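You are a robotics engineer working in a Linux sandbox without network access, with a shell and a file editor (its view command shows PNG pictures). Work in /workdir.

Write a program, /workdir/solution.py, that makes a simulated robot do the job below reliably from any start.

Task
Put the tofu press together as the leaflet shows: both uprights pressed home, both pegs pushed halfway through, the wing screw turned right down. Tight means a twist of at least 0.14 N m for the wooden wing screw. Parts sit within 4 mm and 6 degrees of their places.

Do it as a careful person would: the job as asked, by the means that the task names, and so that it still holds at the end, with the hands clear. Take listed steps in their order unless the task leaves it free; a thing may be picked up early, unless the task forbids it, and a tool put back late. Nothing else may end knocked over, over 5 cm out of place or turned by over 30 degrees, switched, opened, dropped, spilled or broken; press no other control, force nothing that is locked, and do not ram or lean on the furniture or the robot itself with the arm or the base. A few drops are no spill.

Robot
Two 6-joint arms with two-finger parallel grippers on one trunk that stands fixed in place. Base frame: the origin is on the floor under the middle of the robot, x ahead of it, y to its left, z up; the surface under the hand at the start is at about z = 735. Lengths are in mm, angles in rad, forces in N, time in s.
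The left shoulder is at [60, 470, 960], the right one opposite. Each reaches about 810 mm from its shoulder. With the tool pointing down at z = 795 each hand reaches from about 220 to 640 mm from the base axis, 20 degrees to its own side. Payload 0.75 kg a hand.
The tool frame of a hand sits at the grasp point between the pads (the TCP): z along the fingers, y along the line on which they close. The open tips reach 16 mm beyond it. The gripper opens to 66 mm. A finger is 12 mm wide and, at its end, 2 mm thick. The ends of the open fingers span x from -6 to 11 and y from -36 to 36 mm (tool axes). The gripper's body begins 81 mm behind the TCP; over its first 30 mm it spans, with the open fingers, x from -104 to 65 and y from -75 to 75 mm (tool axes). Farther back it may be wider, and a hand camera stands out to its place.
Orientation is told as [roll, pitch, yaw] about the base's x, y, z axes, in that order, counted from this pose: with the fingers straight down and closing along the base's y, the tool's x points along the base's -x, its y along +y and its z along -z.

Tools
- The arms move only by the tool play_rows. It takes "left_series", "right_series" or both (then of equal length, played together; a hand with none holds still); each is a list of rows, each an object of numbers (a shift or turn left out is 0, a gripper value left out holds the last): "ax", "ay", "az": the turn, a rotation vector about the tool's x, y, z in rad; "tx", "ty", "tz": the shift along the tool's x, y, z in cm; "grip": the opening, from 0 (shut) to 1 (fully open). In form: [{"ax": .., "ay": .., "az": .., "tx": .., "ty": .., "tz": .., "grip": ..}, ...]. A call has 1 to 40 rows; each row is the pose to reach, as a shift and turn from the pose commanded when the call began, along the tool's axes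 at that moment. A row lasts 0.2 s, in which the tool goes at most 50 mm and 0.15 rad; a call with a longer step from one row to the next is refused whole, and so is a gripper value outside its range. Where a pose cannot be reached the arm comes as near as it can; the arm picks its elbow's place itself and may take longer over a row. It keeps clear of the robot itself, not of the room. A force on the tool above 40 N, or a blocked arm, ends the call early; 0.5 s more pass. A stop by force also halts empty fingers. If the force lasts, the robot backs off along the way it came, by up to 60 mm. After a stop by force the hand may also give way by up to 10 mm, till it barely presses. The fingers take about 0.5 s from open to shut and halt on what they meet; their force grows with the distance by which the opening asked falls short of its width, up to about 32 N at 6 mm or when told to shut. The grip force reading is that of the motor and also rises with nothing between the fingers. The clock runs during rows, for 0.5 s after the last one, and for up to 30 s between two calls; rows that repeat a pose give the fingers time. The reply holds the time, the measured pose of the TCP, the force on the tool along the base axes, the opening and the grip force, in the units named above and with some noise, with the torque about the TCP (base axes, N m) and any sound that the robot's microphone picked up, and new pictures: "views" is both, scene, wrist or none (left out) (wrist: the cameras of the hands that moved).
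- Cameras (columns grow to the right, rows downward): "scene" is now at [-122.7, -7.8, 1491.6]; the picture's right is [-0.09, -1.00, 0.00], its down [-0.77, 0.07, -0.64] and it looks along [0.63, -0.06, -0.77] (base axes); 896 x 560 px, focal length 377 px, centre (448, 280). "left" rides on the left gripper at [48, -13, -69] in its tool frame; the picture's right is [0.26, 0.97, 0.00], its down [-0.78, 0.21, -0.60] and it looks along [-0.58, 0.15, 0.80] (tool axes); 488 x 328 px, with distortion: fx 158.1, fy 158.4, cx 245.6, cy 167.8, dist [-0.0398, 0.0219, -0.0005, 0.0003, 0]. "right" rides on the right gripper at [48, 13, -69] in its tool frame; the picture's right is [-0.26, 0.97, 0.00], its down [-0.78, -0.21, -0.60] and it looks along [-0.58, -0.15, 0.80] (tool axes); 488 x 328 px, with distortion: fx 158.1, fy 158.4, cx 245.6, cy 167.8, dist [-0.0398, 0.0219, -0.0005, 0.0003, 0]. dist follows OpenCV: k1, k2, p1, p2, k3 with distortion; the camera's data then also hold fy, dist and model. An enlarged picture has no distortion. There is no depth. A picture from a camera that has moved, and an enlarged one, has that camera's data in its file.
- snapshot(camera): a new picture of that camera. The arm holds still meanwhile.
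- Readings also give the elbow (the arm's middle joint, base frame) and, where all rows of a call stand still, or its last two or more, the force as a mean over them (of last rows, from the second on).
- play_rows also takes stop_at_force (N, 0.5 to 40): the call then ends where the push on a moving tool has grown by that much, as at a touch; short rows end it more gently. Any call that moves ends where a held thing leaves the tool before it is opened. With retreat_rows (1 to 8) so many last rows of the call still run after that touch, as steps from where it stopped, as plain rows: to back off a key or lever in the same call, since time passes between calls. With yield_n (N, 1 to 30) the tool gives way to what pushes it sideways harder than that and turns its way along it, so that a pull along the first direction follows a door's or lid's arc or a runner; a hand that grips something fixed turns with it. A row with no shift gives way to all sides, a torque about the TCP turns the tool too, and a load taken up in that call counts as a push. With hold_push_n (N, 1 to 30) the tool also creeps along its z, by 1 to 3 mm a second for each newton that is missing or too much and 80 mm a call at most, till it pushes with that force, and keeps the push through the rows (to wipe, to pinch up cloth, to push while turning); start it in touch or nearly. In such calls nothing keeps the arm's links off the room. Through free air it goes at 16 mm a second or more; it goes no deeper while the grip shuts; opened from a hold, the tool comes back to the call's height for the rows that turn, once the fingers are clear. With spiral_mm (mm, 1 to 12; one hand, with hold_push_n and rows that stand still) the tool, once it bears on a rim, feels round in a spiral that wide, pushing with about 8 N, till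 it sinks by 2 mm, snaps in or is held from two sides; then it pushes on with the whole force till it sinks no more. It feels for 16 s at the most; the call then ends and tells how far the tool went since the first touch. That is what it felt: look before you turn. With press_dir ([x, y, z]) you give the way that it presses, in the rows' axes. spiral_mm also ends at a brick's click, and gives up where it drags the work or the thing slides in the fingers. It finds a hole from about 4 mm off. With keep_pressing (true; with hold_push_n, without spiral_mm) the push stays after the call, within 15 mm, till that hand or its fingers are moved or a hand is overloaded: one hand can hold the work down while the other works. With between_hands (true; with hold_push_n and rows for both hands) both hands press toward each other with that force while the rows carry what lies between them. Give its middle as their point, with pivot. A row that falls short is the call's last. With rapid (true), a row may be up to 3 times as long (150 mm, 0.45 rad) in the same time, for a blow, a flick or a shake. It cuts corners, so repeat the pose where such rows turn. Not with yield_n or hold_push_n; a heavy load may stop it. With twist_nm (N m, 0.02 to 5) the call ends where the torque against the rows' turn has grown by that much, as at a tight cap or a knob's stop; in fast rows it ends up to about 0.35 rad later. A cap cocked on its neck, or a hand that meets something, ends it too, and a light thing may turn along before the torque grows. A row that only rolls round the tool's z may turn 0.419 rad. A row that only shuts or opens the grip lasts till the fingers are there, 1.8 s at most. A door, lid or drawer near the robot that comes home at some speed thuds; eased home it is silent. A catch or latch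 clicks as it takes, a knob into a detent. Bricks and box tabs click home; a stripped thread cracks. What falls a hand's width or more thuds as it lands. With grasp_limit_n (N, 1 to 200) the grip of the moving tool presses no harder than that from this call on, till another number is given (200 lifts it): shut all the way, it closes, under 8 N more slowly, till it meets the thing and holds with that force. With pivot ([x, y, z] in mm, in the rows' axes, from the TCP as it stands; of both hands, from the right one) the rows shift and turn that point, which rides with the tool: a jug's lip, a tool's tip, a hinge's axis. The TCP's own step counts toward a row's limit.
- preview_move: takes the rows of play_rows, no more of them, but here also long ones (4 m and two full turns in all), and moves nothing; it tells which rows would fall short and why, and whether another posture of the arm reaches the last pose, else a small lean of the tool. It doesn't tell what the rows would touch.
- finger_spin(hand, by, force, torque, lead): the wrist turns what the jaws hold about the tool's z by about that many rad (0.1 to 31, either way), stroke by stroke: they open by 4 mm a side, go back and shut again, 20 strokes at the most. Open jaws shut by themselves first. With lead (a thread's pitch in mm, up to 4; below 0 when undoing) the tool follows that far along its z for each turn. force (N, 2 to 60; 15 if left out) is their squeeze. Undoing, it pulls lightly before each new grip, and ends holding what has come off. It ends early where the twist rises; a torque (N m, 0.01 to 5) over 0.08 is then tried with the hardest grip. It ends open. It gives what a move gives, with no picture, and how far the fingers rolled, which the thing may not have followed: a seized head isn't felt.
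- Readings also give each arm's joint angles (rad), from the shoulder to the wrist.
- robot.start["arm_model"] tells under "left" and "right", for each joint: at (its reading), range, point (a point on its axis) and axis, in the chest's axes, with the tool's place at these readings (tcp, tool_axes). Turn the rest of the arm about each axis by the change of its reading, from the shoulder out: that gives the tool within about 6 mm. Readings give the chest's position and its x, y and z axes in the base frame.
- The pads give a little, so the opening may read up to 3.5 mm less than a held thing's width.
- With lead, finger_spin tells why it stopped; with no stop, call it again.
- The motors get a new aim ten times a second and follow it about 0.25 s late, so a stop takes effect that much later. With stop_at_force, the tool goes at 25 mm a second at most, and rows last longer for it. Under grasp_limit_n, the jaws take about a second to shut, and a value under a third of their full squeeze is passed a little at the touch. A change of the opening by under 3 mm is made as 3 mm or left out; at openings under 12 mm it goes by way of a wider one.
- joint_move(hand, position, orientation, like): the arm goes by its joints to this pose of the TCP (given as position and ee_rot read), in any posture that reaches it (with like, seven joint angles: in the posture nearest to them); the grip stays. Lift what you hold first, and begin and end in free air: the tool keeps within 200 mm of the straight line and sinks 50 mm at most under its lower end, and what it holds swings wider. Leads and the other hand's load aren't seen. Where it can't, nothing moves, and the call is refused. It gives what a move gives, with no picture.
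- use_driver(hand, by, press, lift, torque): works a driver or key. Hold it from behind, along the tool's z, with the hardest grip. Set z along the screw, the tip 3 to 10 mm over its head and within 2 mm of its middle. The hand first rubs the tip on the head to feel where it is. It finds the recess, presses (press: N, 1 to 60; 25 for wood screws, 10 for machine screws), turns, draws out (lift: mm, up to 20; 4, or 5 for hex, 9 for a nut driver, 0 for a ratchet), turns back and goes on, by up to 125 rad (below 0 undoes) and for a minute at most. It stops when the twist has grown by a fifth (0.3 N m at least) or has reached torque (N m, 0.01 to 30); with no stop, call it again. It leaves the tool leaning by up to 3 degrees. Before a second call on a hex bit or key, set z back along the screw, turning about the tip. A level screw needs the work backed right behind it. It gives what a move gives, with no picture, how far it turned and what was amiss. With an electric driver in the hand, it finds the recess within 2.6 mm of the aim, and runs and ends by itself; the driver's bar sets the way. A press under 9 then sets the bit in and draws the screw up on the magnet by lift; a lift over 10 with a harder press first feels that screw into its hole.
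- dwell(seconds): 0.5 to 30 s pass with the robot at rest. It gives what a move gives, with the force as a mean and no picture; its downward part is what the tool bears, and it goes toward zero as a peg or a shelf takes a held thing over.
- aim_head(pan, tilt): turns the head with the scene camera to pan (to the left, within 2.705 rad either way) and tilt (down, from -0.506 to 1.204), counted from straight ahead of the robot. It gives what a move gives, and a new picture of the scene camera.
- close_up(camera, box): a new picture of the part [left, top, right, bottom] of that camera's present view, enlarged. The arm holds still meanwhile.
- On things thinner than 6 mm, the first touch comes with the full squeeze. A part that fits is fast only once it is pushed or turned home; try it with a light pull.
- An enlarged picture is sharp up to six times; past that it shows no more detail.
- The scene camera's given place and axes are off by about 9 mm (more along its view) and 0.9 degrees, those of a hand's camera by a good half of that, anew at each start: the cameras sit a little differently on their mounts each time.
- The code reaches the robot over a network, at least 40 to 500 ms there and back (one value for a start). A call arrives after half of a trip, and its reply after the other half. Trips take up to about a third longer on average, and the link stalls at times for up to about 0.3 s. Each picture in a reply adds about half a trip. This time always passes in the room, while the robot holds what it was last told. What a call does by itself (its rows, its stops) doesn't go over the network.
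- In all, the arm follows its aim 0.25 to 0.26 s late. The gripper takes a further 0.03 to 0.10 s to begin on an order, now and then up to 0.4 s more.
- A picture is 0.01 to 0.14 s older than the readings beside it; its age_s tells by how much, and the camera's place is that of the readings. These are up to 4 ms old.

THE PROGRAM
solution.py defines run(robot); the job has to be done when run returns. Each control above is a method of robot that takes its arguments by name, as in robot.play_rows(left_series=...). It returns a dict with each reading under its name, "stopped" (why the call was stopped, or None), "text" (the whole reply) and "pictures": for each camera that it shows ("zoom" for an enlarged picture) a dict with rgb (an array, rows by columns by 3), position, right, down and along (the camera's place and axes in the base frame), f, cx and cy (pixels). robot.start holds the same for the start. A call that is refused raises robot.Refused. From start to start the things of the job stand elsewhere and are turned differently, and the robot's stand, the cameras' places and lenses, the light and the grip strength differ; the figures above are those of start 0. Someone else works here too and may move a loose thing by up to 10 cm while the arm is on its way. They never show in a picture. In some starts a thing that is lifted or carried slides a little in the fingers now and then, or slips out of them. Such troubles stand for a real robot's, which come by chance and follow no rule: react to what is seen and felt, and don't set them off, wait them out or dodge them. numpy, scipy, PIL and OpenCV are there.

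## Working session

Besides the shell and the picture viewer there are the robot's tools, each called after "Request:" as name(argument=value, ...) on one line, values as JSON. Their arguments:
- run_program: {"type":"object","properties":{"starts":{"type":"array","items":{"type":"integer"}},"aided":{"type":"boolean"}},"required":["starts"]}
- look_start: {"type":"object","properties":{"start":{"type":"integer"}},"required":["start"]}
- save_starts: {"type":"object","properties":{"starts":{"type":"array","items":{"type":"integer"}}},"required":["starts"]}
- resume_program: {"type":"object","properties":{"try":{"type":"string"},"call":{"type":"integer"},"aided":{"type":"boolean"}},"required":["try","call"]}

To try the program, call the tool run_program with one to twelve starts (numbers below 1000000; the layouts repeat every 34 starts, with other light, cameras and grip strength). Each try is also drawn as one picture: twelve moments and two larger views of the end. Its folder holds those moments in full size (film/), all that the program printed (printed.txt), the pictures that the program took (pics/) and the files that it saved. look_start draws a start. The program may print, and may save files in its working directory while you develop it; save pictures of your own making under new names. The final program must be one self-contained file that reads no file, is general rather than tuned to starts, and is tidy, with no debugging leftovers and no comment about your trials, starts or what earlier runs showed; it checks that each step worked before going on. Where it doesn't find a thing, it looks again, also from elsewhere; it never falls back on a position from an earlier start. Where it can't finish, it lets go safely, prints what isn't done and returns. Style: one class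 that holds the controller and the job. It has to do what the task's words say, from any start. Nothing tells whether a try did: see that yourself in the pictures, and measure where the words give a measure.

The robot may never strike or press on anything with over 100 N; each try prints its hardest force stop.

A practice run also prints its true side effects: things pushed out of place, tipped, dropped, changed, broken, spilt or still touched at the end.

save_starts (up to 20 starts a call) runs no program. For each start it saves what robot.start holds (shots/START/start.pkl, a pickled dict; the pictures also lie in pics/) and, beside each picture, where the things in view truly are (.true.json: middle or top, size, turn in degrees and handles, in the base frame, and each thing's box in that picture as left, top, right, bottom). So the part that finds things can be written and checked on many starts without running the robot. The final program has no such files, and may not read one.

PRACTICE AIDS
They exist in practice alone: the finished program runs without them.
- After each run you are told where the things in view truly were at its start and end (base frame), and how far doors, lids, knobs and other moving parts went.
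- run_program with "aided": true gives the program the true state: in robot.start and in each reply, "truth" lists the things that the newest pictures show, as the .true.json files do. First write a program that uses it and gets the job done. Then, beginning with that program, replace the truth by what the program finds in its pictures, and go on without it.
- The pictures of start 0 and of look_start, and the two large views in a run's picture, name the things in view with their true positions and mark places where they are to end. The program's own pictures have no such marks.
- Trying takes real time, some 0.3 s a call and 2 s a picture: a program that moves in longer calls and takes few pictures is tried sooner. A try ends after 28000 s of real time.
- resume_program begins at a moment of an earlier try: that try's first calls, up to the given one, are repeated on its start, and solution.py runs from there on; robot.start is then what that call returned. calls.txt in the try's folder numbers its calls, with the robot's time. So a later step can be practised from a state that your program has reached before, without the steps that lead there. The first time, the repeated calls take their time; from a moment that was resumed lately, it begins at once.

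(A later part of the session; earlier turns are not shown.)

```bash
cd /workdir; ls; ls src; wc -l src/*; cat build.py; cat harness.py; cat xfull.py
```

```text
an1.py
an2.py
an3.py
an4.py
an5.py
build.py
cal_008_start1.pkl
cal_008_start18.pkl
dev.py
ed.py
fing.pkl
g1.py
g10.py
g2.py
g3.py
g4.py
g5.py
g6.py
g7.py
g8.py
g9.py
harness.py
k0.py
kin0.py
m.png
mont.py
offfind.py
offplan.py
pics
plot.py
prof.py
runs
shots
solution.py
src
start0
tab.py
tab.txt
tab2.py
v.py
x1.py
x2.py
x3.py
x4.py
x5.py
xfull.py
__pycache__
a_math.py
b_shape.py
c_parts.py
d_vision.py
e_arm.py
f_plan.py
g_find.py
h_arm.py
i_see.py
j_plan.py
l_job.py
m_run.py
      0 src/__pycache__
     75 src/a_math.py
     99 src/b_shape.py
    182 src/c_parts.py
    293 src/d_vision.py
     72 src/e_arm.py
    111 src/f_plan.py
     48 src/g_find.py
    258 src/h_arm.py
    340 src/i_see.py
    210 src/j_plan.py
    337 src/l_job.py
    186 src/m_run.py
   2211 total
import glob,sys
s=''.join(open(f).read() for f in sorted(glob.glob('/workdir/src/[a-j]_*.py'))+sorted(glob.glob('/workdir/src/[l-m]_*.py')))
if len(sys.argv)>1: s+='\n\n'+open('/workdir/harness.py').read()+'\n'+open(sys.argv[1]).read()
open('/workdir/solution.py','w').write(s)
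import pickle,os,time,sys,traceback
np.set_printoptions(precision=1,suppress=True,linewidth=200)
_d=open('/workdir/dev.py').read();exec(_d[_d.index('def draw'):])
U=np.array([1,1,1,57.3,57.3,57.3])
class Counted:
    def __init__(s,r,n=0): s.r=r;s.n=n;s.start=r.start;s.Refused=r.Refused;s.t=0
    def __getattr__(s,k):
        f=getattr(s.r,k)
        def g(**a):
            o=f(**a);s.n+=1;s.t=o.get('time_s',s.t);s.last=o
            if o.get('stopped'): print('   STOPPED',s.n,k,o['stopped'])
            return o
        return g
sz=lambda g:f'{length(g[:3]):.1f}/{length(g[3:])/DEG:.1f}'
class Dev(TofuPress):
    def look(s,arms,parts,points,**k):
        nodes=[a.tool for a in arms]+[p for p in parts if not any(a.held is p for a in arms)]+[a.held for a in arms if a.held];b0=s.base.local.copy();before=[n.local.copy() for n in nodes]
        r=super().look(arms,parts,points,**k)
        th=[s.base,s.board]+[p for p in s.parts if p.step or any(p is n for n in nodes)]
        os.makedirs('looks',exist_ok=True)
        tile([draw(v,th,s.blockers(),560/v.size[1]) for v in r.views],len(r.views),f'looks/{s.robot.n:04d}.jpg')
        print(f'  look {s.robot.n} all {r.share(*th):.2f} base {r.share(s.base):.2f} {sz(gap(b0,s.base.local))}',*[f"| {n.name or 'tool'} {sz(gap(b,n.local))}"+(f' {r.share(n):.2f}' if n.name else '') for n,b in zip(nodes,before)])
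        return r
    def follow(s,arm,postures,*a,**k):
        q0=arm.q.copy();b=arm.bias.copy();r=super().follow(arm,postures,*a,**k)
        s.log.append((s.robot.n,arm.side,q0,np.array(postures)[-1],arm.q.copy(),arm.aim.copy(),b,a,k,arm.force));return r
    def take(s,reply):
        r=super().take(reply)
        for l in reply.get('text','').split('\n'):
            if l.startswith('heard'): print('   SOUND',getattr(s.robot,'n',0),l)
        return r
    def slide(s,arm,target,pace=8.0,free=True):
        super().slide(arm,target,pace,free)
        if getattr(s,'cur',None) and arm.held and hasattr(arm.held,'home') and not free:
            m=s.misfit(arm.held,s.cur);s.trace.append(f'{m.out:.1f}/{m.aside:.1f}')
    def settle(s,arm,target,tolerance=1.0,points=(PAD,),*a,**k):
        n=s.robot.n;ok=super().settle(arm,target,tolerance,points,*a,**k)
        if not ok or s.robot.n-n>2: print(f'  settle {s.robot.n} x{s.robot.n-n} {ok} tol {tolerance} miss {np.linalg.norm(s.misplaced(arm,target,points),axis=1).max():.1f}')
        return ok
    def feed(s,arm,part,step,*a,**k):
        s.cur=step;m=s.misfit(part,step);s.trace=[f'{m.out:.1f}/{m.aside:.1f}']
        try: return super().feed(arm,part,step,*a,**k)
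        finally: s.cur=None;print('  feed',s.robot.n,*s.trace,'F',arm.force)
    def plan_pick(s,part,step):
        t=time.time();o=super().plan_pick(part,step);k=part.kind;g=k.grasps[o.index]
        print(f'  plan {part.name} {o.arm.side} cost {o.cost:.1f} direct {o.direct} w{k.widths[o.index]} pad {carry(g,PAD)} tilt {np.arccos(-(world(part)@g)[2,2])/DEG:.0f} ({time.time()-t:.1f}s)');return o
    def plan_meeting(s,giver,part,step):
        t=time.time();o=super().plan_meeting(giver,part,step);k=part.kind;g=k.grasps[o.index]
        print(f'  meet cost {o.cost:.1f} w{k.widths[o.index]} pad {carry(g,PAD)} at {o.place[:3,3]} ({time.time()-t:.1f}s)');return o
    def close_on(s,arm,part,*a,**k):
        super().close_on(arm,part,*a,**k);print(f"  grasp {s.robot.n} {arm.side} w{part.width} gap {arm.opening} F{s.robot.last[arm.side+'_grasp_force']} tilt {np.arccos(-arm.tool.local[2,2])/DEG:.0f}")
    def let_go(s,arm,*a):
        p=arm.held
        if p.step and p.parent is arm.tool: s.rep(p.step,'held')
        super().let_go(arm,*a)
    def stroke(s,arm,step,angle):
        r=super().stroke(arm,step,angle)
        print(f'  stroke {s.robot.n} {angle/DEG:.0f} halted {r} out {s.misfit(step.part,step).out:.1f} head {heading(world(step.part))/DEG:.0f} base {heading(s.base.local)/DEG:.1f} Tz {arm.torque[2]:.2f} gap {arm.opening}');return r
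    def find(s,kind,views):
        p=super().find(kind,views);print('  find',s.robot.n,kind.name,*((p.local[:3,3],p.local[:3,2],f'{p.merit:.2f}') if p else ['NONE']));return p
    def forget(s,p): print('  forget',p.name);super().forget(p)
    def best_match(s,views,node,*a):
        r=super().best_match(views,node,*a);print(f'  best_match {s.robot.n} {node.name or "base"} {r:.2f}');return r
    def tamp(s,step): s.rep(step,'TAMP');return super().tamp(step)
    def push_through(s,step): s.rep(step,'PUSH');return super().push_through(step)
    def lay_aside(s,arm): print('  LAY ASIDE',s.robot.n);return super().lay_aside(arm)
    def recover(s,step,th):
        s.save('trouble');super().recover(step,th);s.show(f'looks/rec{s.robot.n}',s.survey()) if 0 else None
    def review(s,views,step):
        super().review(views,step);s.show(f'looks/{s.robot.n:04d}',views)
    def prepare(s):
        if not s.steps:
            super().prepare();print('  base',s.base.local[:3,3],*[a.error[:6]/DEG for a in s.arms]);s.save('prepared')
    def carry_out(s,step):
        if step.done: return
        print('##',step.name)
        if getattr(s,'troubled',False):
            s.troubled=False
            try: TofuPress.recover(s,step,False)
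            except Trouble as t: print(t)
        super().carry_out(step);s.rep(step,'DONE');s.save()
        if step.name==getattr(s,'until',None): raise SystemExit
    def put(s,arm,step): s.save('fetched');super().put(arm,step)
    def wind_down(s,step): s.save('wind');super().wind_down(step)
    def run(s):
        try: super().run()
        except SystemExit: pass
        finally:
            for st in s.steps:
                if st.part: s.rep(st,'END')
            if s.base: print('base',s.base.local[:3,3],f'{heading(s.base.local)/DEG:.1f} t={s.robot.t} calls {s.robot.n} real={time.time()-T0:.0f}')
    def rep(s,step,tag=''):
        m=s.misfit(step.part,step);print(f' {tag} {step.name}: out {m.out:.1f} lag {m.lag:.1f} aside {m.aside:.1f} askew {m.askew/DEG:.1f}')
    def save(s,name=''):
        d={k:v for k,v in vars(s).items() if k!='robot'}
        pickle.dump((s.robot.n,d),open(f'ck_{s.robot.n}.pkl','wb'));print(f'== ck {s.robot.n} {name} t={s.robot.t} real={time.time()-T0:.0f}');sys.stdout.flush()
    def show(s,name,views,things=None):
        tile([draw(v,things or [s.base,s.board]+s.parts,s.blockers()) for v in views],2,name+'.jpg')
def begin(robot,ck=None):
    global T0;T0=time.time()
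    if ck is None:
        c=Dev(Counted(robot));c.log=[];return c
    n,d=pickle.load(open('/workdir/runs/'+ck,'rb'));c=Dev.__new__(Dev);c.failures=[];vars(c).update(d);c.robot=Counted(robot,n)
    fresh=kinds_of_part();c.until=None
    for k,v in vars(c.kinds).items(): vars(v).update(vars(getattr(fresh,k)))
    for p in c.parts: p.shape=p.kind.shape
    c.base.shape=base_shape();c.board.shape=board_shape()
    old=c.steps;c.steps=[];c.lay_out_steps()
    for a,b in zip(old,c.steps):
        b.part=a.part;b.done=getattr(a,'done',bool(a.part) and a is not old[-1])
        if a.part: a.part.step=b;a.part.home=pose(b.home[:3,3],a.part.home[:3,:3])
    return c
def run(robot):
    begin(robot).run()wc: src/__pycache__: Is a directory
```

```bash
cd /workdir; cat src/l_job.py
```

```text
    # ------------------------------------------------------------ taking and passing

    def close_on(self, arm, part, index, lean=np.eye(4), giver=None, again=False):
        """Brings the hand to a grasp by sight and shuts it; again tells that it has just let go there."""
        kind, arms = part.kind, [arm] + [giver] * bool(giver)
        grasp = kind.grasps[index] @ lean
        opening = kind.openings[index] + 30 * length(turn_of(lean[:3, :3]))
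        if abs(opening - arm.opening) > 3:
            self.grip(arm, opening)
        self.travel(arm, self.posture(arm, backed(world(part) @ grasp, 32 if again else 45)), 6.0 if again else 28.0)
        for back, leeway in ((0, 9),) if again else ((22, 14), (0, 5)):
            pad = carry(world(part) @ grasp, PAD)
            seen = self.look(arms, [part] * (not giver), self.outline(part, pad, 100))
            if seen.share(part) < 0.45 or length(carry(world(part) @ grasp, PAD) - pad) > leeway:
                raise Trouble(f"the {kind.name} is not where it was")
            self.settle(arm, backed(world(part) @ grasp, back), 2.0 if back else 1.0 + 0.3 * again,
                        tries=2 if back else 4, pace=10.0)
        lying = inverse(arm.tool.local) @ world(part)
        self.grip(arm, 0)
        if abs(arm.opening - kind.widths[index] + 1.5) > 4.5:
            self.grip(arm, opening)
            raise Trouble(f"the fingers missed the {kind.name}")
        meant = pose(-PAD) @ inverse(kind.grasps[index])
        off = gap(np.eye(4), pose(-PAD) @ lying @ inverse(meant)) * [1, 0, 1, 0, 1, 0]
        part.width, arm.held = kind.widths[index], part
        if part.step and kind is self.kinds.screw:
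            return
        part.local, part.parent = pose(PAD) @ nudge(np.eye(4), off) @ meant, arm.tool
        part.doubt = swinging(part, 1.2, 2.5)

    def let_go(self, arm, back=45.0):
        """Opens the fingers as far as there is room, and draws them back."""
        part, arm.held = arm.held, None
        if part.parent is arm.tool:
            attach(part, self.base if part.step else None)
            part.doubt = np.linalg.inv(spread(1.5, 1.5))
        way = np.array([backed(arm.tool.local, d) for d in (0, 12, 25)])
        openings = np.minimum(arm.opening + 1 + np.array([RELEASE, 10, 14, 20]), FULL_OPENING)
        solids = self.obstacles(arm, [part])
        rooms = np.array([hand_room(way, opening, solids, 3.0).min() for opening in openings])
        self.play(arm, [self.idle_aim(arm)] * 3, 20, opening=openings[np.argmax(rooms + 0.02 * openings)])
        line = [self.posture(arm, backed(way[0], d), arm.q) for d in (6, 12, 22, back)]
        self.follow(arm, line, (4.0, 4.0, 8.0, 12.0))

    def on_base(self, part):
        return (np.abs(carry(inverse(self.base.local), world(part)[:3, 3])[:2]) < (100, 150)).all()

    def pick(self, part, plan, step):
        arm, lift = plan.arm, max(32.0, (step.entry + 10) * self.on_base(part))
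        self.failures.append(world(part) @ part.kind.grasps[plan.index] @ plan.lean)
        self.close_on(arm, part, plan.index, plan.lean)
        self.slide(arm, shifted(arm.tool.local, lift * Z))
        if self.look([arm], [], self.outline(part)).share(part) < 0.4:
            raise Trouble(f"the {part.name} does not sit in the fingers as it should")
        self.failures.pop()

    def pass_on(self, giver, part, step):
        taker, meeting = self.other(giver), self.plan_meeting(giver, part, step)
        self.travel(giver, self.posture(giver, meeting.place @ inverse(part.local)))
        self.close_on(taker, part, meeting.index, giver=giver)
        self.let_go(giver)
        self.park(giver)
        return taker

    def fetch(self, step):
        """Gets a part for this step into a hand that can set it in. One that lies on the base goes first."""
        arm = next((arm for arm in self.arms if arm.held), None)
        if arm is None:
            options = [(self.plan_pick(part, step), part) for part in self.parts
                       if part.kind is step.kind and not part.step]
            options = [(plan.cost - 50 * self.on_base(part), plan, part) for plan, part in options]
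            cost, plan, part = min(options, key=lambda option: option[0], default=(np.inf, None, None))
            if not np.isfinite(cost):
                raise Trouble(f"no {step.kind.name} is in sight that could be taken")
            arm = plan.arm
            self.park(self.other(arm))
            self.pick(part, plan, step)
            if not plan.direct:
                arm = self.pass_on(arm, part, step)
        for _ in range(2):
            if np.isfinite(self.plan_put(arm, step).cost):
                return arm
            arm = self.pass_on(arm, arm.held, step)
        return arm

    def lay_aside(self, arm):
        """Lays the held part on the board and lets go of it."""
        tool = self.plan_rest(arm)
        self.travel(arm, self.posture(arm, shifted(tool, 40 * Z)))
        self.slide(arm, tool, 5.0, free=False)
        self.let_go(arm)
        self.park(arm)

    # ------------------------------------------------------------ setting in

    def plan_put(self, arm, step):
        part = arm.held
        costs = self.put_costs(arm, part, step, inverse(part.local)[None], np.array([part.width]), 1.5)[0]
        twin, last = np.unravel_index(costs.argmin(), costs.shape)
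        return Record(cost=costs.min(), twin=part.kind.twins[twin], last=step.lasts[last])

    def way_in(self, step):
        return self.base.local[:3, :3] @ step.way

    def misfit(self, part, step):
        """How far a part is short of home in the middle and where it lags most, how far to the side
        of its way, and by what angle askew."""
        here, way, goal = world(part), self.way_in(step), self.goal(step)
        off = min((gap(here, goal @ twin) for twin in part.kind.twins), key=lambda s: length(s[3:]))
        if len(part.kind.twins) > 2:
            off[3:] -= here[:3, 2] * (here[:3, 2] @ off[3:])
        lags = np.cross(off[3:], self.leading(part, step) @ here[:3, :3].T) @ way
        return Record(out=off[:3] @ way, lag=off[:3] @ way + lags.max(), askew=length(off[3:]),
                      aside=length(off[:3] - way * (off[:3] @ way)))

    def leading(self, part, step):
        """The points of a part that go in first."""
        ahead = part.shape.skin @ (step.home[:3, :3].T @ step.way)
        return part.shape.skin[ahead > ahead.max() - 2]

    def tool_for(self, part, step, out, aside=np.zeros(3)):
        """The tool pose at which a held part is so many mm short of home."""
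        return shifted(self.goal(step, out), aside) @ inverse(step.home) @ part.home @ inverse(part.local)

    def look_at(self, arms, part, step):
        """Looks at a part together with its place and its mates."""
        points = np.vstack([self.outline(part), carry(self.goal(step), part.shape.skin)])
        seen = self.look(arms, [part] + [mate.part for mate, _ in step.mates], points)
        if seen.share(part) < 0.4:
            raise Trouble(f"the {part.name} is not where it should be")
        if seen.seen(self.base) > 20 and seen.share(self.base) < 0.35:
            raise Trouble("the base is not where it was")
        if self.turned_over(part, seen.views[-1]):
            raise Trouble("the block is upside down")

    def line_up(self, arm, part, step, out, aside=np.zeros(3), tries=7):
        """Holds a part over its place, with its leading end well aligned."""
        points = carry(part.local, self.leading(part, step))
        self.settle(arm, self.tool_for(part, step, out, aside), step.play, points, self.way_in(step), tries, 6.0)

    def feed(self, arm, part, step, last, aside):
        """Leads a part on by short, light steps till it is there or goes no farther."""
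        stalls, out, beyond = 0, self.misfit(part, step).out, 0.4 if step.kind is self.kinds.peg else 2.5
        while out > last + 0.6 and stalls < (4 if out > last + 1.8 else 1):
            ahead = max([gate for gate in step.gates if gate - 3 < out] + [last])
            stride = np.clip(out - ahead - 2, 3.5, 11.0) + 0.8 * stalls
            self.slide(arm, self.tool_for(part, step, max(out - stride, last - beyond), aside), 4.0, free=False)
            before, out = out, self.misfit(part, step).out
            stalls = stalls + 1 if before - out < 0.6 else 0
        part.doubt = part.doubt + swinging(part, 0.8, 1.2)
        self.base.doubt = self.base.doubt + sliding(0.8)
        for mate, _ in step.mates:
            mate.part.doubt = mate.part.doubt + np.linalg.inv(spread(0.3, 0.5))

    def put(self, arm, step):
        """Sets the held part in, as far as it goes without force, and looks after each gate. Where it
        has caught, it is lifted a little and tried again slightly to one side."""
        part, plan = arm.held, self.plan_put(arm, step)
        if not np.isfinite(plan.cost):
            raise Trouble(f"the {part.name} cannot be set in as it is held")
        part.home = step.home @ plan.twin
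        self.travel(arm, self.posture(arm, self.tool_for(part, step, step.entry + 22)))
        part.doubt = part.doubt + swinging(part, 1.0, 1.5)
        for out, tries in ((7, 2), (3, 7)):
            expected = self.tool_for(part, step, step.entry + out)
            self.look_at([arm], part, step)
            change = gap(expected, self.tool_for(part, step, step.entry + out))
            if length(change[:3]) + 60 * length(change[3:]) > 16:
                raise Trouble(f"the {part.name} or its place has shifted")
            self.line_up(arm, part, step, step.entry + out, tries=tries)
        way, misses, aside = self.way_in(step), 0, np.zeros(3)
        stages = [gate - 7 for gate in step.gates if gate - 7 > plan.last + 4] + [plan.last]
        while stages:
            self.feed(arm, part, step, stages[0], aside)
            self.look_at([arm], part, step)
            lag = self.misfit(part, step).lag
            gate = min([gate for gate in step.gates if gate > lag - 8], default=step.entry)
            if lag < stages[0] + 3.2 or lag < step.gates[-1] - 8:
                stages.pop(0)
                continue
            misses += 1
            if misses > 8:
                raise Trouble(f"the {part.name} does not go in")
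            aside = 0.55 * np.sqrt(misses - 1) * turn(2.4 * misses * way) @ np.cross(way, Y)
            self.slide(arm, shifted(arm.tool.local, -(gate + 4 - self.misfit(part, step).out) * way), 5.0)
            self.line_up(arm, part, step, gate + 3, aside)
        part.step, step.part = step, part

    def press(self, arm, step, point, most):
        """Pushes down on an upright, harder and harder till it snaps home or the fingers slide."""
        start = arm.tool.local.copy()
        for force in range(8, most + 1, 3):
            if self.snapped() or start[2, 3] - arm.tool.local[2, 3] > 6:
                break
            self.bear(arm, shifted(start, -1.0 * Z), point, -force * Z)
        self.base.doubt = self.base.doubt + sliding(1.0)

    def snapped(self):
        return any("snap" in line for line in self.sounds)

    def tamp(self, step):
        """Presses on a part's top with the shut fingertips, toward the end that stands higher."""
        part, lag = step.part, max(self.misfit(step.part, step).lag, 0)
        heights = part.shape.skin @ step.home[2, :3]
        top = part.shape.skin[heights > heights.max() - 0.5]
        middle = (top.min(0) + top.max(0)) / 2
        spot = middle + 0.5 * (top[np.argmax(top @ world(part)[2, :3])] - middle) * (np.ptp(top, axis=0) > 60)
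        arm, tool_at = self.plan_touch(part, carry(world(part), spot) + np.outer((25, 0, -lag), Z))
        self.park(self.other(arm))
        self.grip(arm, 0)
        self.travel(arm, self.posture(arm, tool_at(carry(world(part), spot) + 25 * Z)))
        self.look_at([arm], part, step)
        point = carry(world(part), spot)
        self.settle(arm, tool_at(point + 4 * Z), 1.0, tries=3)
        for depth in np.arange(1, lag + 6, 3):
            self.slide(arm, tool_at(point - depth * Z), 3.0, free=False)
            if length(arm.tool.local[:3, 3] - tool_at(point - depth * Z)[:3, 3]) > 4:
                break
        if step.kind is self.kinds.upright:
            self.press(arm, step, point, 32)
        self.slide(arm, tool_at(point + 30 * Z))
        part.doubt = part.doubt + np.linalg.inv(spread(np.array([0.5, 0.5, 1 + lag / 2]), 2.0))
        return arm

    def bed_in(self, step):
        """Takes a peg to lie on the floor of its hole, so that pictures need only tell how far in it is."""
        part = step.part
        part.local = inverse(self.base.local) @ shifted(self.goal(step, self.misfit(part, step).out), -0.6 * Z)
        part.doubt = self.wandering(part, 5, 1)

    def push_through(self, step):
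        """Takes a peg anew by a free end and leads it on till it stands out equally on both sides."""
        part, kind = step.part, step.kind
        at = world(part) @ kind.grasps
        there = pose(self.misfit(part, step).out * self.way_in(step)) @ at
        tools = np.stack([at, backed(at, 18), backed(at, 40), there, backed(there, 30)], 1)
        solids = self.obstacles(without=[part])
        costs = np.array([self.run_costs(arm, tools, kind.openings[:, None], solids) for arm in self.arms])
        if not np.isfinite(costs.min()):
            raise Trouble(f"the {step.name} is out of reach")
        side, index = np.unravel_index(costs.argmin(), costs.shape)
        arm = self.arms[side]
        self.park(self.other(arm))
        self.close_on(arm, part, index)
        target = shifted(arm.tool.local, self.goal(step)[:3, 3] - world(part)[:3, 3])
        self.settle(arm, target, 1.0, tries=3, pace=4.0)
        self.let_go(arm)
        return arm

    # ------------------------------------------------------------ the wing screw

    PITCH = 5.0

    def wound(self, step, angle):
        """The screw's pose once it has been turned in by a further angle."""
        out = self.misfit(step.part, step).out - self.PITCH * angle / (2 * np.pi)
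        return pose(self.goal(step, out)[:3, 3], turn((heading(world(step.part)) - angle) * Z))

    def rethread(self, step, angle, doubt):
        """Takes the screw to have turned by an angle, give or take so many degrees."""
        part = step.part
        part.local, part.parent = inverse(self.base.local) @ self.wound(step, angle), self.base
        rise = np.hypot(np.sqrt(part.doubt[2, 2]), 0.3 * abs(angle))
        part.doubt = np.linalg.inv(spread(np.array([0.3, 0.3, rise]), np.array([0.3, 0.3, doubt])))

    def plan_stroke(self, step, arm, wings):
        """Which of these grasps turns the screw farthest with ease, and how far."""
        kind, angles = step.kind, np.linspace(0, np.pi, 19)
        tools = np.array([self.wound(step, angle) for angle in angles]) @ kind.grasps[wings, None]
        runs = np.stack([tools[:, 1:], tools[:, :-1], backed(tools[:, 1:], 30), backed(tools[:, :-1], 40)], 2)
        costs = self.run_costs(arm, runs, kind.openings[wings, None, None], self.obstacles(without=[step.part]))
        distances = np.abs(backward(arm, tools[:, :1])[0] - arm.q).max(-1)
        merits = 4 * angles[1:] - np.maximum.accumulate(costs, 1) - 0.6 * distances
        index, k = np.unravel_index(merits.argmax(), merits.shape)
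        return Record(arm=arm, index=wings[index], angle=angles[k + 1], merit=merits.max())

    def take_wing(self, step):
        """Takes the screw by its wing where a long stroke can follow."""
        part, kind = step.part, step.kind
        pads = carry_all(kind.grasps, PAD[None])[:, 0]
        wings = np.nonzero((pads[:, 2] > 20) & (np.abs(pads[:, 1]) < 1) & (kind.grasps[:, 2, 2] < -0.1))[0]
        plans = [self.plan_stroke(step, arm, wings) for arm in self.arms]
        near = {arm.side: length(arm.tool.local[:3, 3] - world(part)[:3, 3]) < 120 for arm in self.arms}
        plan = max(plans, key=lambda plan: plan.merit + 3 * near[plan.arm.side])
        if not np.isfinite(plan.merit):
            raise Trouble("the wing screw is out of reach")
        self.park(self.other(plan.arm))
        self.close_on(plan.arm, part, plan.index, again=near[plan.arm.side])
        self.rethread(step, 0, 2)
        return plan

    def stroke(self, arm, step, angle):
        """Turns the screw with the hand that holds its wing; tells whether the twist ended that."""
        start, postures = arm.tool.local.copy(), [arm.q]
        grasp = inverse(self.wound(step, 0)) @ start
        for share in np.linspace(0, angle, int(angle / 0.11) + 2)[1:]:
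            postures.append(self.posture(arm, self.wound(step, share) @ grasp, postures[-1]))
        try:
            self.follow(arm, postures[1:], 44.0, free=False, twist_nm=0.35)
        except Trouble as trouble:
            if "torque" not in str(trouble):
                raise
            return True
        finally:
            self.rethread(step, -gap(start, arm.tool.local)[5], 4)
            self.base.doubt = self.base.doubt + sliding(1.0, 1.5)
        return False

    def turn_wing(self, arm, step, room):
        """Turns the screw by an angle, in small steps near its seat, and tells whether it has come tight.
        It has once the twist turns the whole press or pries the fingers apart: both take over 0.14 N m."""
        opening, facing, halted = arm.opening, heading(self.base.local), False
        while room > 5 * DEG and not halted:
            free = (self.misfit(step.part, step).out - 0.8) / self.PITCH * 2 * np.pi
            angle = min(max(free, 9 * DEG), room)
            halted, room = self.stroke(arm, step, angle), room - angle
            if halted or free - angle < 1.2:
                self.look([arm], [], np.vstack([self.outline(step.part), self.outline(self.base)]))
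                if facing - heading(self.base.local) > 1.5 * DEG or arm.opening - opening > 3.0:
                    return True
        return False

    def wind_down(self, step):
        """Turns the screw in, stroke by stroke, till it is tight."""
        for _ in range(36):
            self.rethread(step, 0, 5)
            plan = self.take_wing(step)
            tight = self.turn_wing(plan.arm, step, plan.angle)
            self.let_go(plan.arm, 32.0)
            if tight:
                self.rethread(step, 0, 8)
                self.look_at([plan.arm], step.part, step)
                if self.misfit(step.part, step).out > 2.5:
                    raise Trouble("the wing screw binds before it is down")
                return
        raise Trouble("the wing screw does not come tight")
```

```bash
cd /workdir; cat src/m_run.py
```

```text
    # ------------------------------------------------------------ after trouble

    def forget(self, part):
        if part.step:
            part.step.part = None
        self.parts = [other for other in self.parts if other is not part]

    def back_out(self, arm, step):
        """Draws a held part out of its place, or away from whatever else it is near."""
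        misfit = self.misfit(arm.held, step)
        if misfit.aside < 15 and misfit.out < step.entry + 15:
            self.slide(arm, shifted(arm.tool.local, (misfit.out - step.entry - 20) * self.way_in(step)), 5.0)
        else:
            self.withdraw(arm)

    def sits_well(self, arm):
        """Finds how a part now sits in the fingers, which it may have swung in; tells whether it could."""
        part = arm.held
        views = [self.picture(eye, self.outline(part), 30) for eye in (arm.eye, self.head)]
        swings = [pose(PAD, turn(angle * DEG * Y)) @ pose(-PAD) @ part.local for angle in (0, -25, 25, -55, 55)]
        return self.best_match(views, part, swings, swinging(part, 6, 10)) > 0.5 and arm.opening > part.width - 6

    def review_base(self, views):
        start = self.base.local.copy()
        for shift in (2, 15, 35, 60):
            starts = [start, self.base.local.copy()]
            if self.best_match(views, self.base, starts, sliding(shift, min(0.5 * shift, 12))) > 0.62:
                return
        self.base.local = start
        raise Trouble("the base is not in sight")

    def review_place(self, step):
        """Looks whether a step's part is in its place, whatever was believed."""
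        part = step.part or self.new_part(step.kind, step.home)
        if not step.part:
            part.parent, part.home = self.base, step.home
            self.parts.append(part)
        out = self.misfit(part, step).out if step.part else step.lasts[0]
        yaws = range(0, 180, 30) if step.kind is self.kinds.screw else [0]
        starts = [part.local] + [inverse(self.base.local) @ self.goal(step, out) @ pose(axes=turn(yaw * DEG * Z))
                                 for yaw in yaws]
        views = [self.picture(self.head, self.outline(part), 25)]
        if self.best_match(views, part, starts, self.wandering(part, 5, 10)) > (0.45 if step.part else 0.65):
            part.step, step.part = step, part
            part.home = min(step.home @ part.kind.twins, key=lambda home: length(gap(home, part.local)[3:]))
        else:
            self.forget(part)

    def review(self, views, step):
        """Checks the loose parts against these pictures, and seeks those that are gone."""
        for part in [part for part in self.parts if part.parent is None]:
            start, doubt = part.local.copy(), part.doubt + self.wandering(part, 1.5, 2)
            result = self.match(views, [part], [part], [start], [doubt])
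            part.local, part.doubt = start, doubt
            if result.seen(part) > 8 and result.share(part) < 0.5:
                self.forget(part)
        if not any(arm.held for arm in self.arms) and (step.part or self.missing(step.kind)):
            self.review_place(step)
        self.find_parts(views)

    def recover(self, step, thorough):
        """Frees the hands and looks at everything anew. When thorough, or where the step's part is
        not found, that is also done from above with the hands' cameras."""
        for arm in sorted(self.arms, key=lambda arm: bool(arm.held)):
            if arm.held and arm.held.step:
                self.let_go(arm)
            elif arm.held and arm.opening < 2.5:
                self.forget(arm.held)
                arm.held = None
            if arm.held:
                self.back_out(arm, step)
                if thorough or not self.sits_well(arm):
                    self.lay_aside(arm)
            else:
                self.withdraw(arm)
                self.park(arm)
        views = self.survey()
        self.review_base(views)
        self.review(views, step)
        for arm in self.arms:
            if not any(hand.held for hand in self.arms) and (thorough or self.missing(step.kind)):
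                self.review(self.overlook(arm), step)
                self.park(arm)

    # ------------------------------------------------------------ the job

    def prepare(self):
        """Finds the kit and its parts, and learns how far off the arms' readings are."""
        self.lay_out_steps()
        for arm in self.arms:
            self.sync(arm, self.rest_pose(arm))
        views = self.find_kit(0.0, 0.85) or self.find_kit(0.12, 0.75) or self.find_kit(-0.12, 0.95)
        if not views:
            raise Trouble("the press's base was not found")
        self.find_parts(views)
        for arm in self.arms:
            self.calibrate(arm)
            self.park(arm)

    def complete(self, step):
        """Does what is left to do of a step, and checks that its part is home."""
        kind, kinds, arms = step.kind, self.kinds, []
        if not step.part:
            self.sounds, arms = [], [self.fetch(step)]
            self.put(arms[0], step)
            if kind is kinds.upright:
                self.press(arms[0], step, world(step.part)[:3, 3], 23)
            self.let_go(arms[0])
        part = step.part
        for mends in range(4):
            if kind is kinds.peg:
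                self.bed_in(step)
                if arms:
                    self.park(arms.pop())
            self.look_at(arms, part, step)
            misfit = self.misfit(part, step)
            if misfit.aside > 4.5 or misfit.askew > 15 * DEG or misfit.lag > step.entry - 1.5:
                break
            if kind is kinds.screw:
                return self.wind_down(step)
            near = abs(misfit.out if kind is kinds.peg else misfit.lag) < 2.0 + 0.4 * mends and misfit.askew < 5 * DEG
            if near and (kind is not kinds.upright or self.snapped() or mends > 1):
                return
            if mends < 3:
                arms = [self.push_through(step) if kind is kinds.peg else self.tamp(step)]
        attach(part, None)
        part.step = step.part = None
        raise Trouble(f"the {part.name} does not sit in its place")

    def carry_out(self, step):
        self.failures = []
        for attempt in range(10):
            try:
                if attempt:
                    self.recover(step, attempt % 4 == 0)
                self.complete(step)
                step.done = True
                return
            except (Trouble, self.robot.Refused) as trouble:
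                print(f"{step.name}: {trouble}")
        raise Trouble(f"the {step.name} could not be fitted")

    def clear_hands(self):
        """Lets go of whatever is held, safely, and takes the arms out of the way."""
        for arm in sorted(self.arms, key=lambda arm: bool(arm.held)):
            try:
                if arm.held and arm.held.step:
                    self.let_go(arm)
                elif arm.held and arm.opening > 2.5:
                    self.back_out(arm, next(step for step in self.steps if not step.done))
                    self.lay_aside(arm)
                arm.held = None
                self.withdraw(arm)
                self.park(arm)
            except (Trouble, self.robot.Refused) as trouble:
                print(trouble)

    def last_look(self):
        """Checks, with the hands clear, that the parts that can be seen have stayed in their places."""
        parts = [step.part for step in self.steps if step.done]
        for part in parts:
            part.doubt = part.doubt + self.wandering(part, 1.0, 1.0)
        seen = self.look([], parts, np.vstack([self.outline(part) for part in parts]))
        for part in parts:
            misfit = self.misfit(part, part.step)
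            if seen.seen(part) > 8 and (seen.share(part) < 0.3 or np.hypot(misfit.out, misfit.aside) > 4):
                part.step.done = False

    def run(self):
        try:
            self.prepare()
            for step in self.steps:
                self.carry_out(step)
            self.clear_hands()
            self.last_look()
        except (Trouble, self.robot.Refused) as trouble:
            print(trouble)
            if self.base:
                self.clear_hands()
        left = [step.name for step in self.steps if not step.done]
        print("Not done: " + ", ".join(left) if left else "The tofu press is put together.")


def run(robot):
    TofuPress(robot).run()
```

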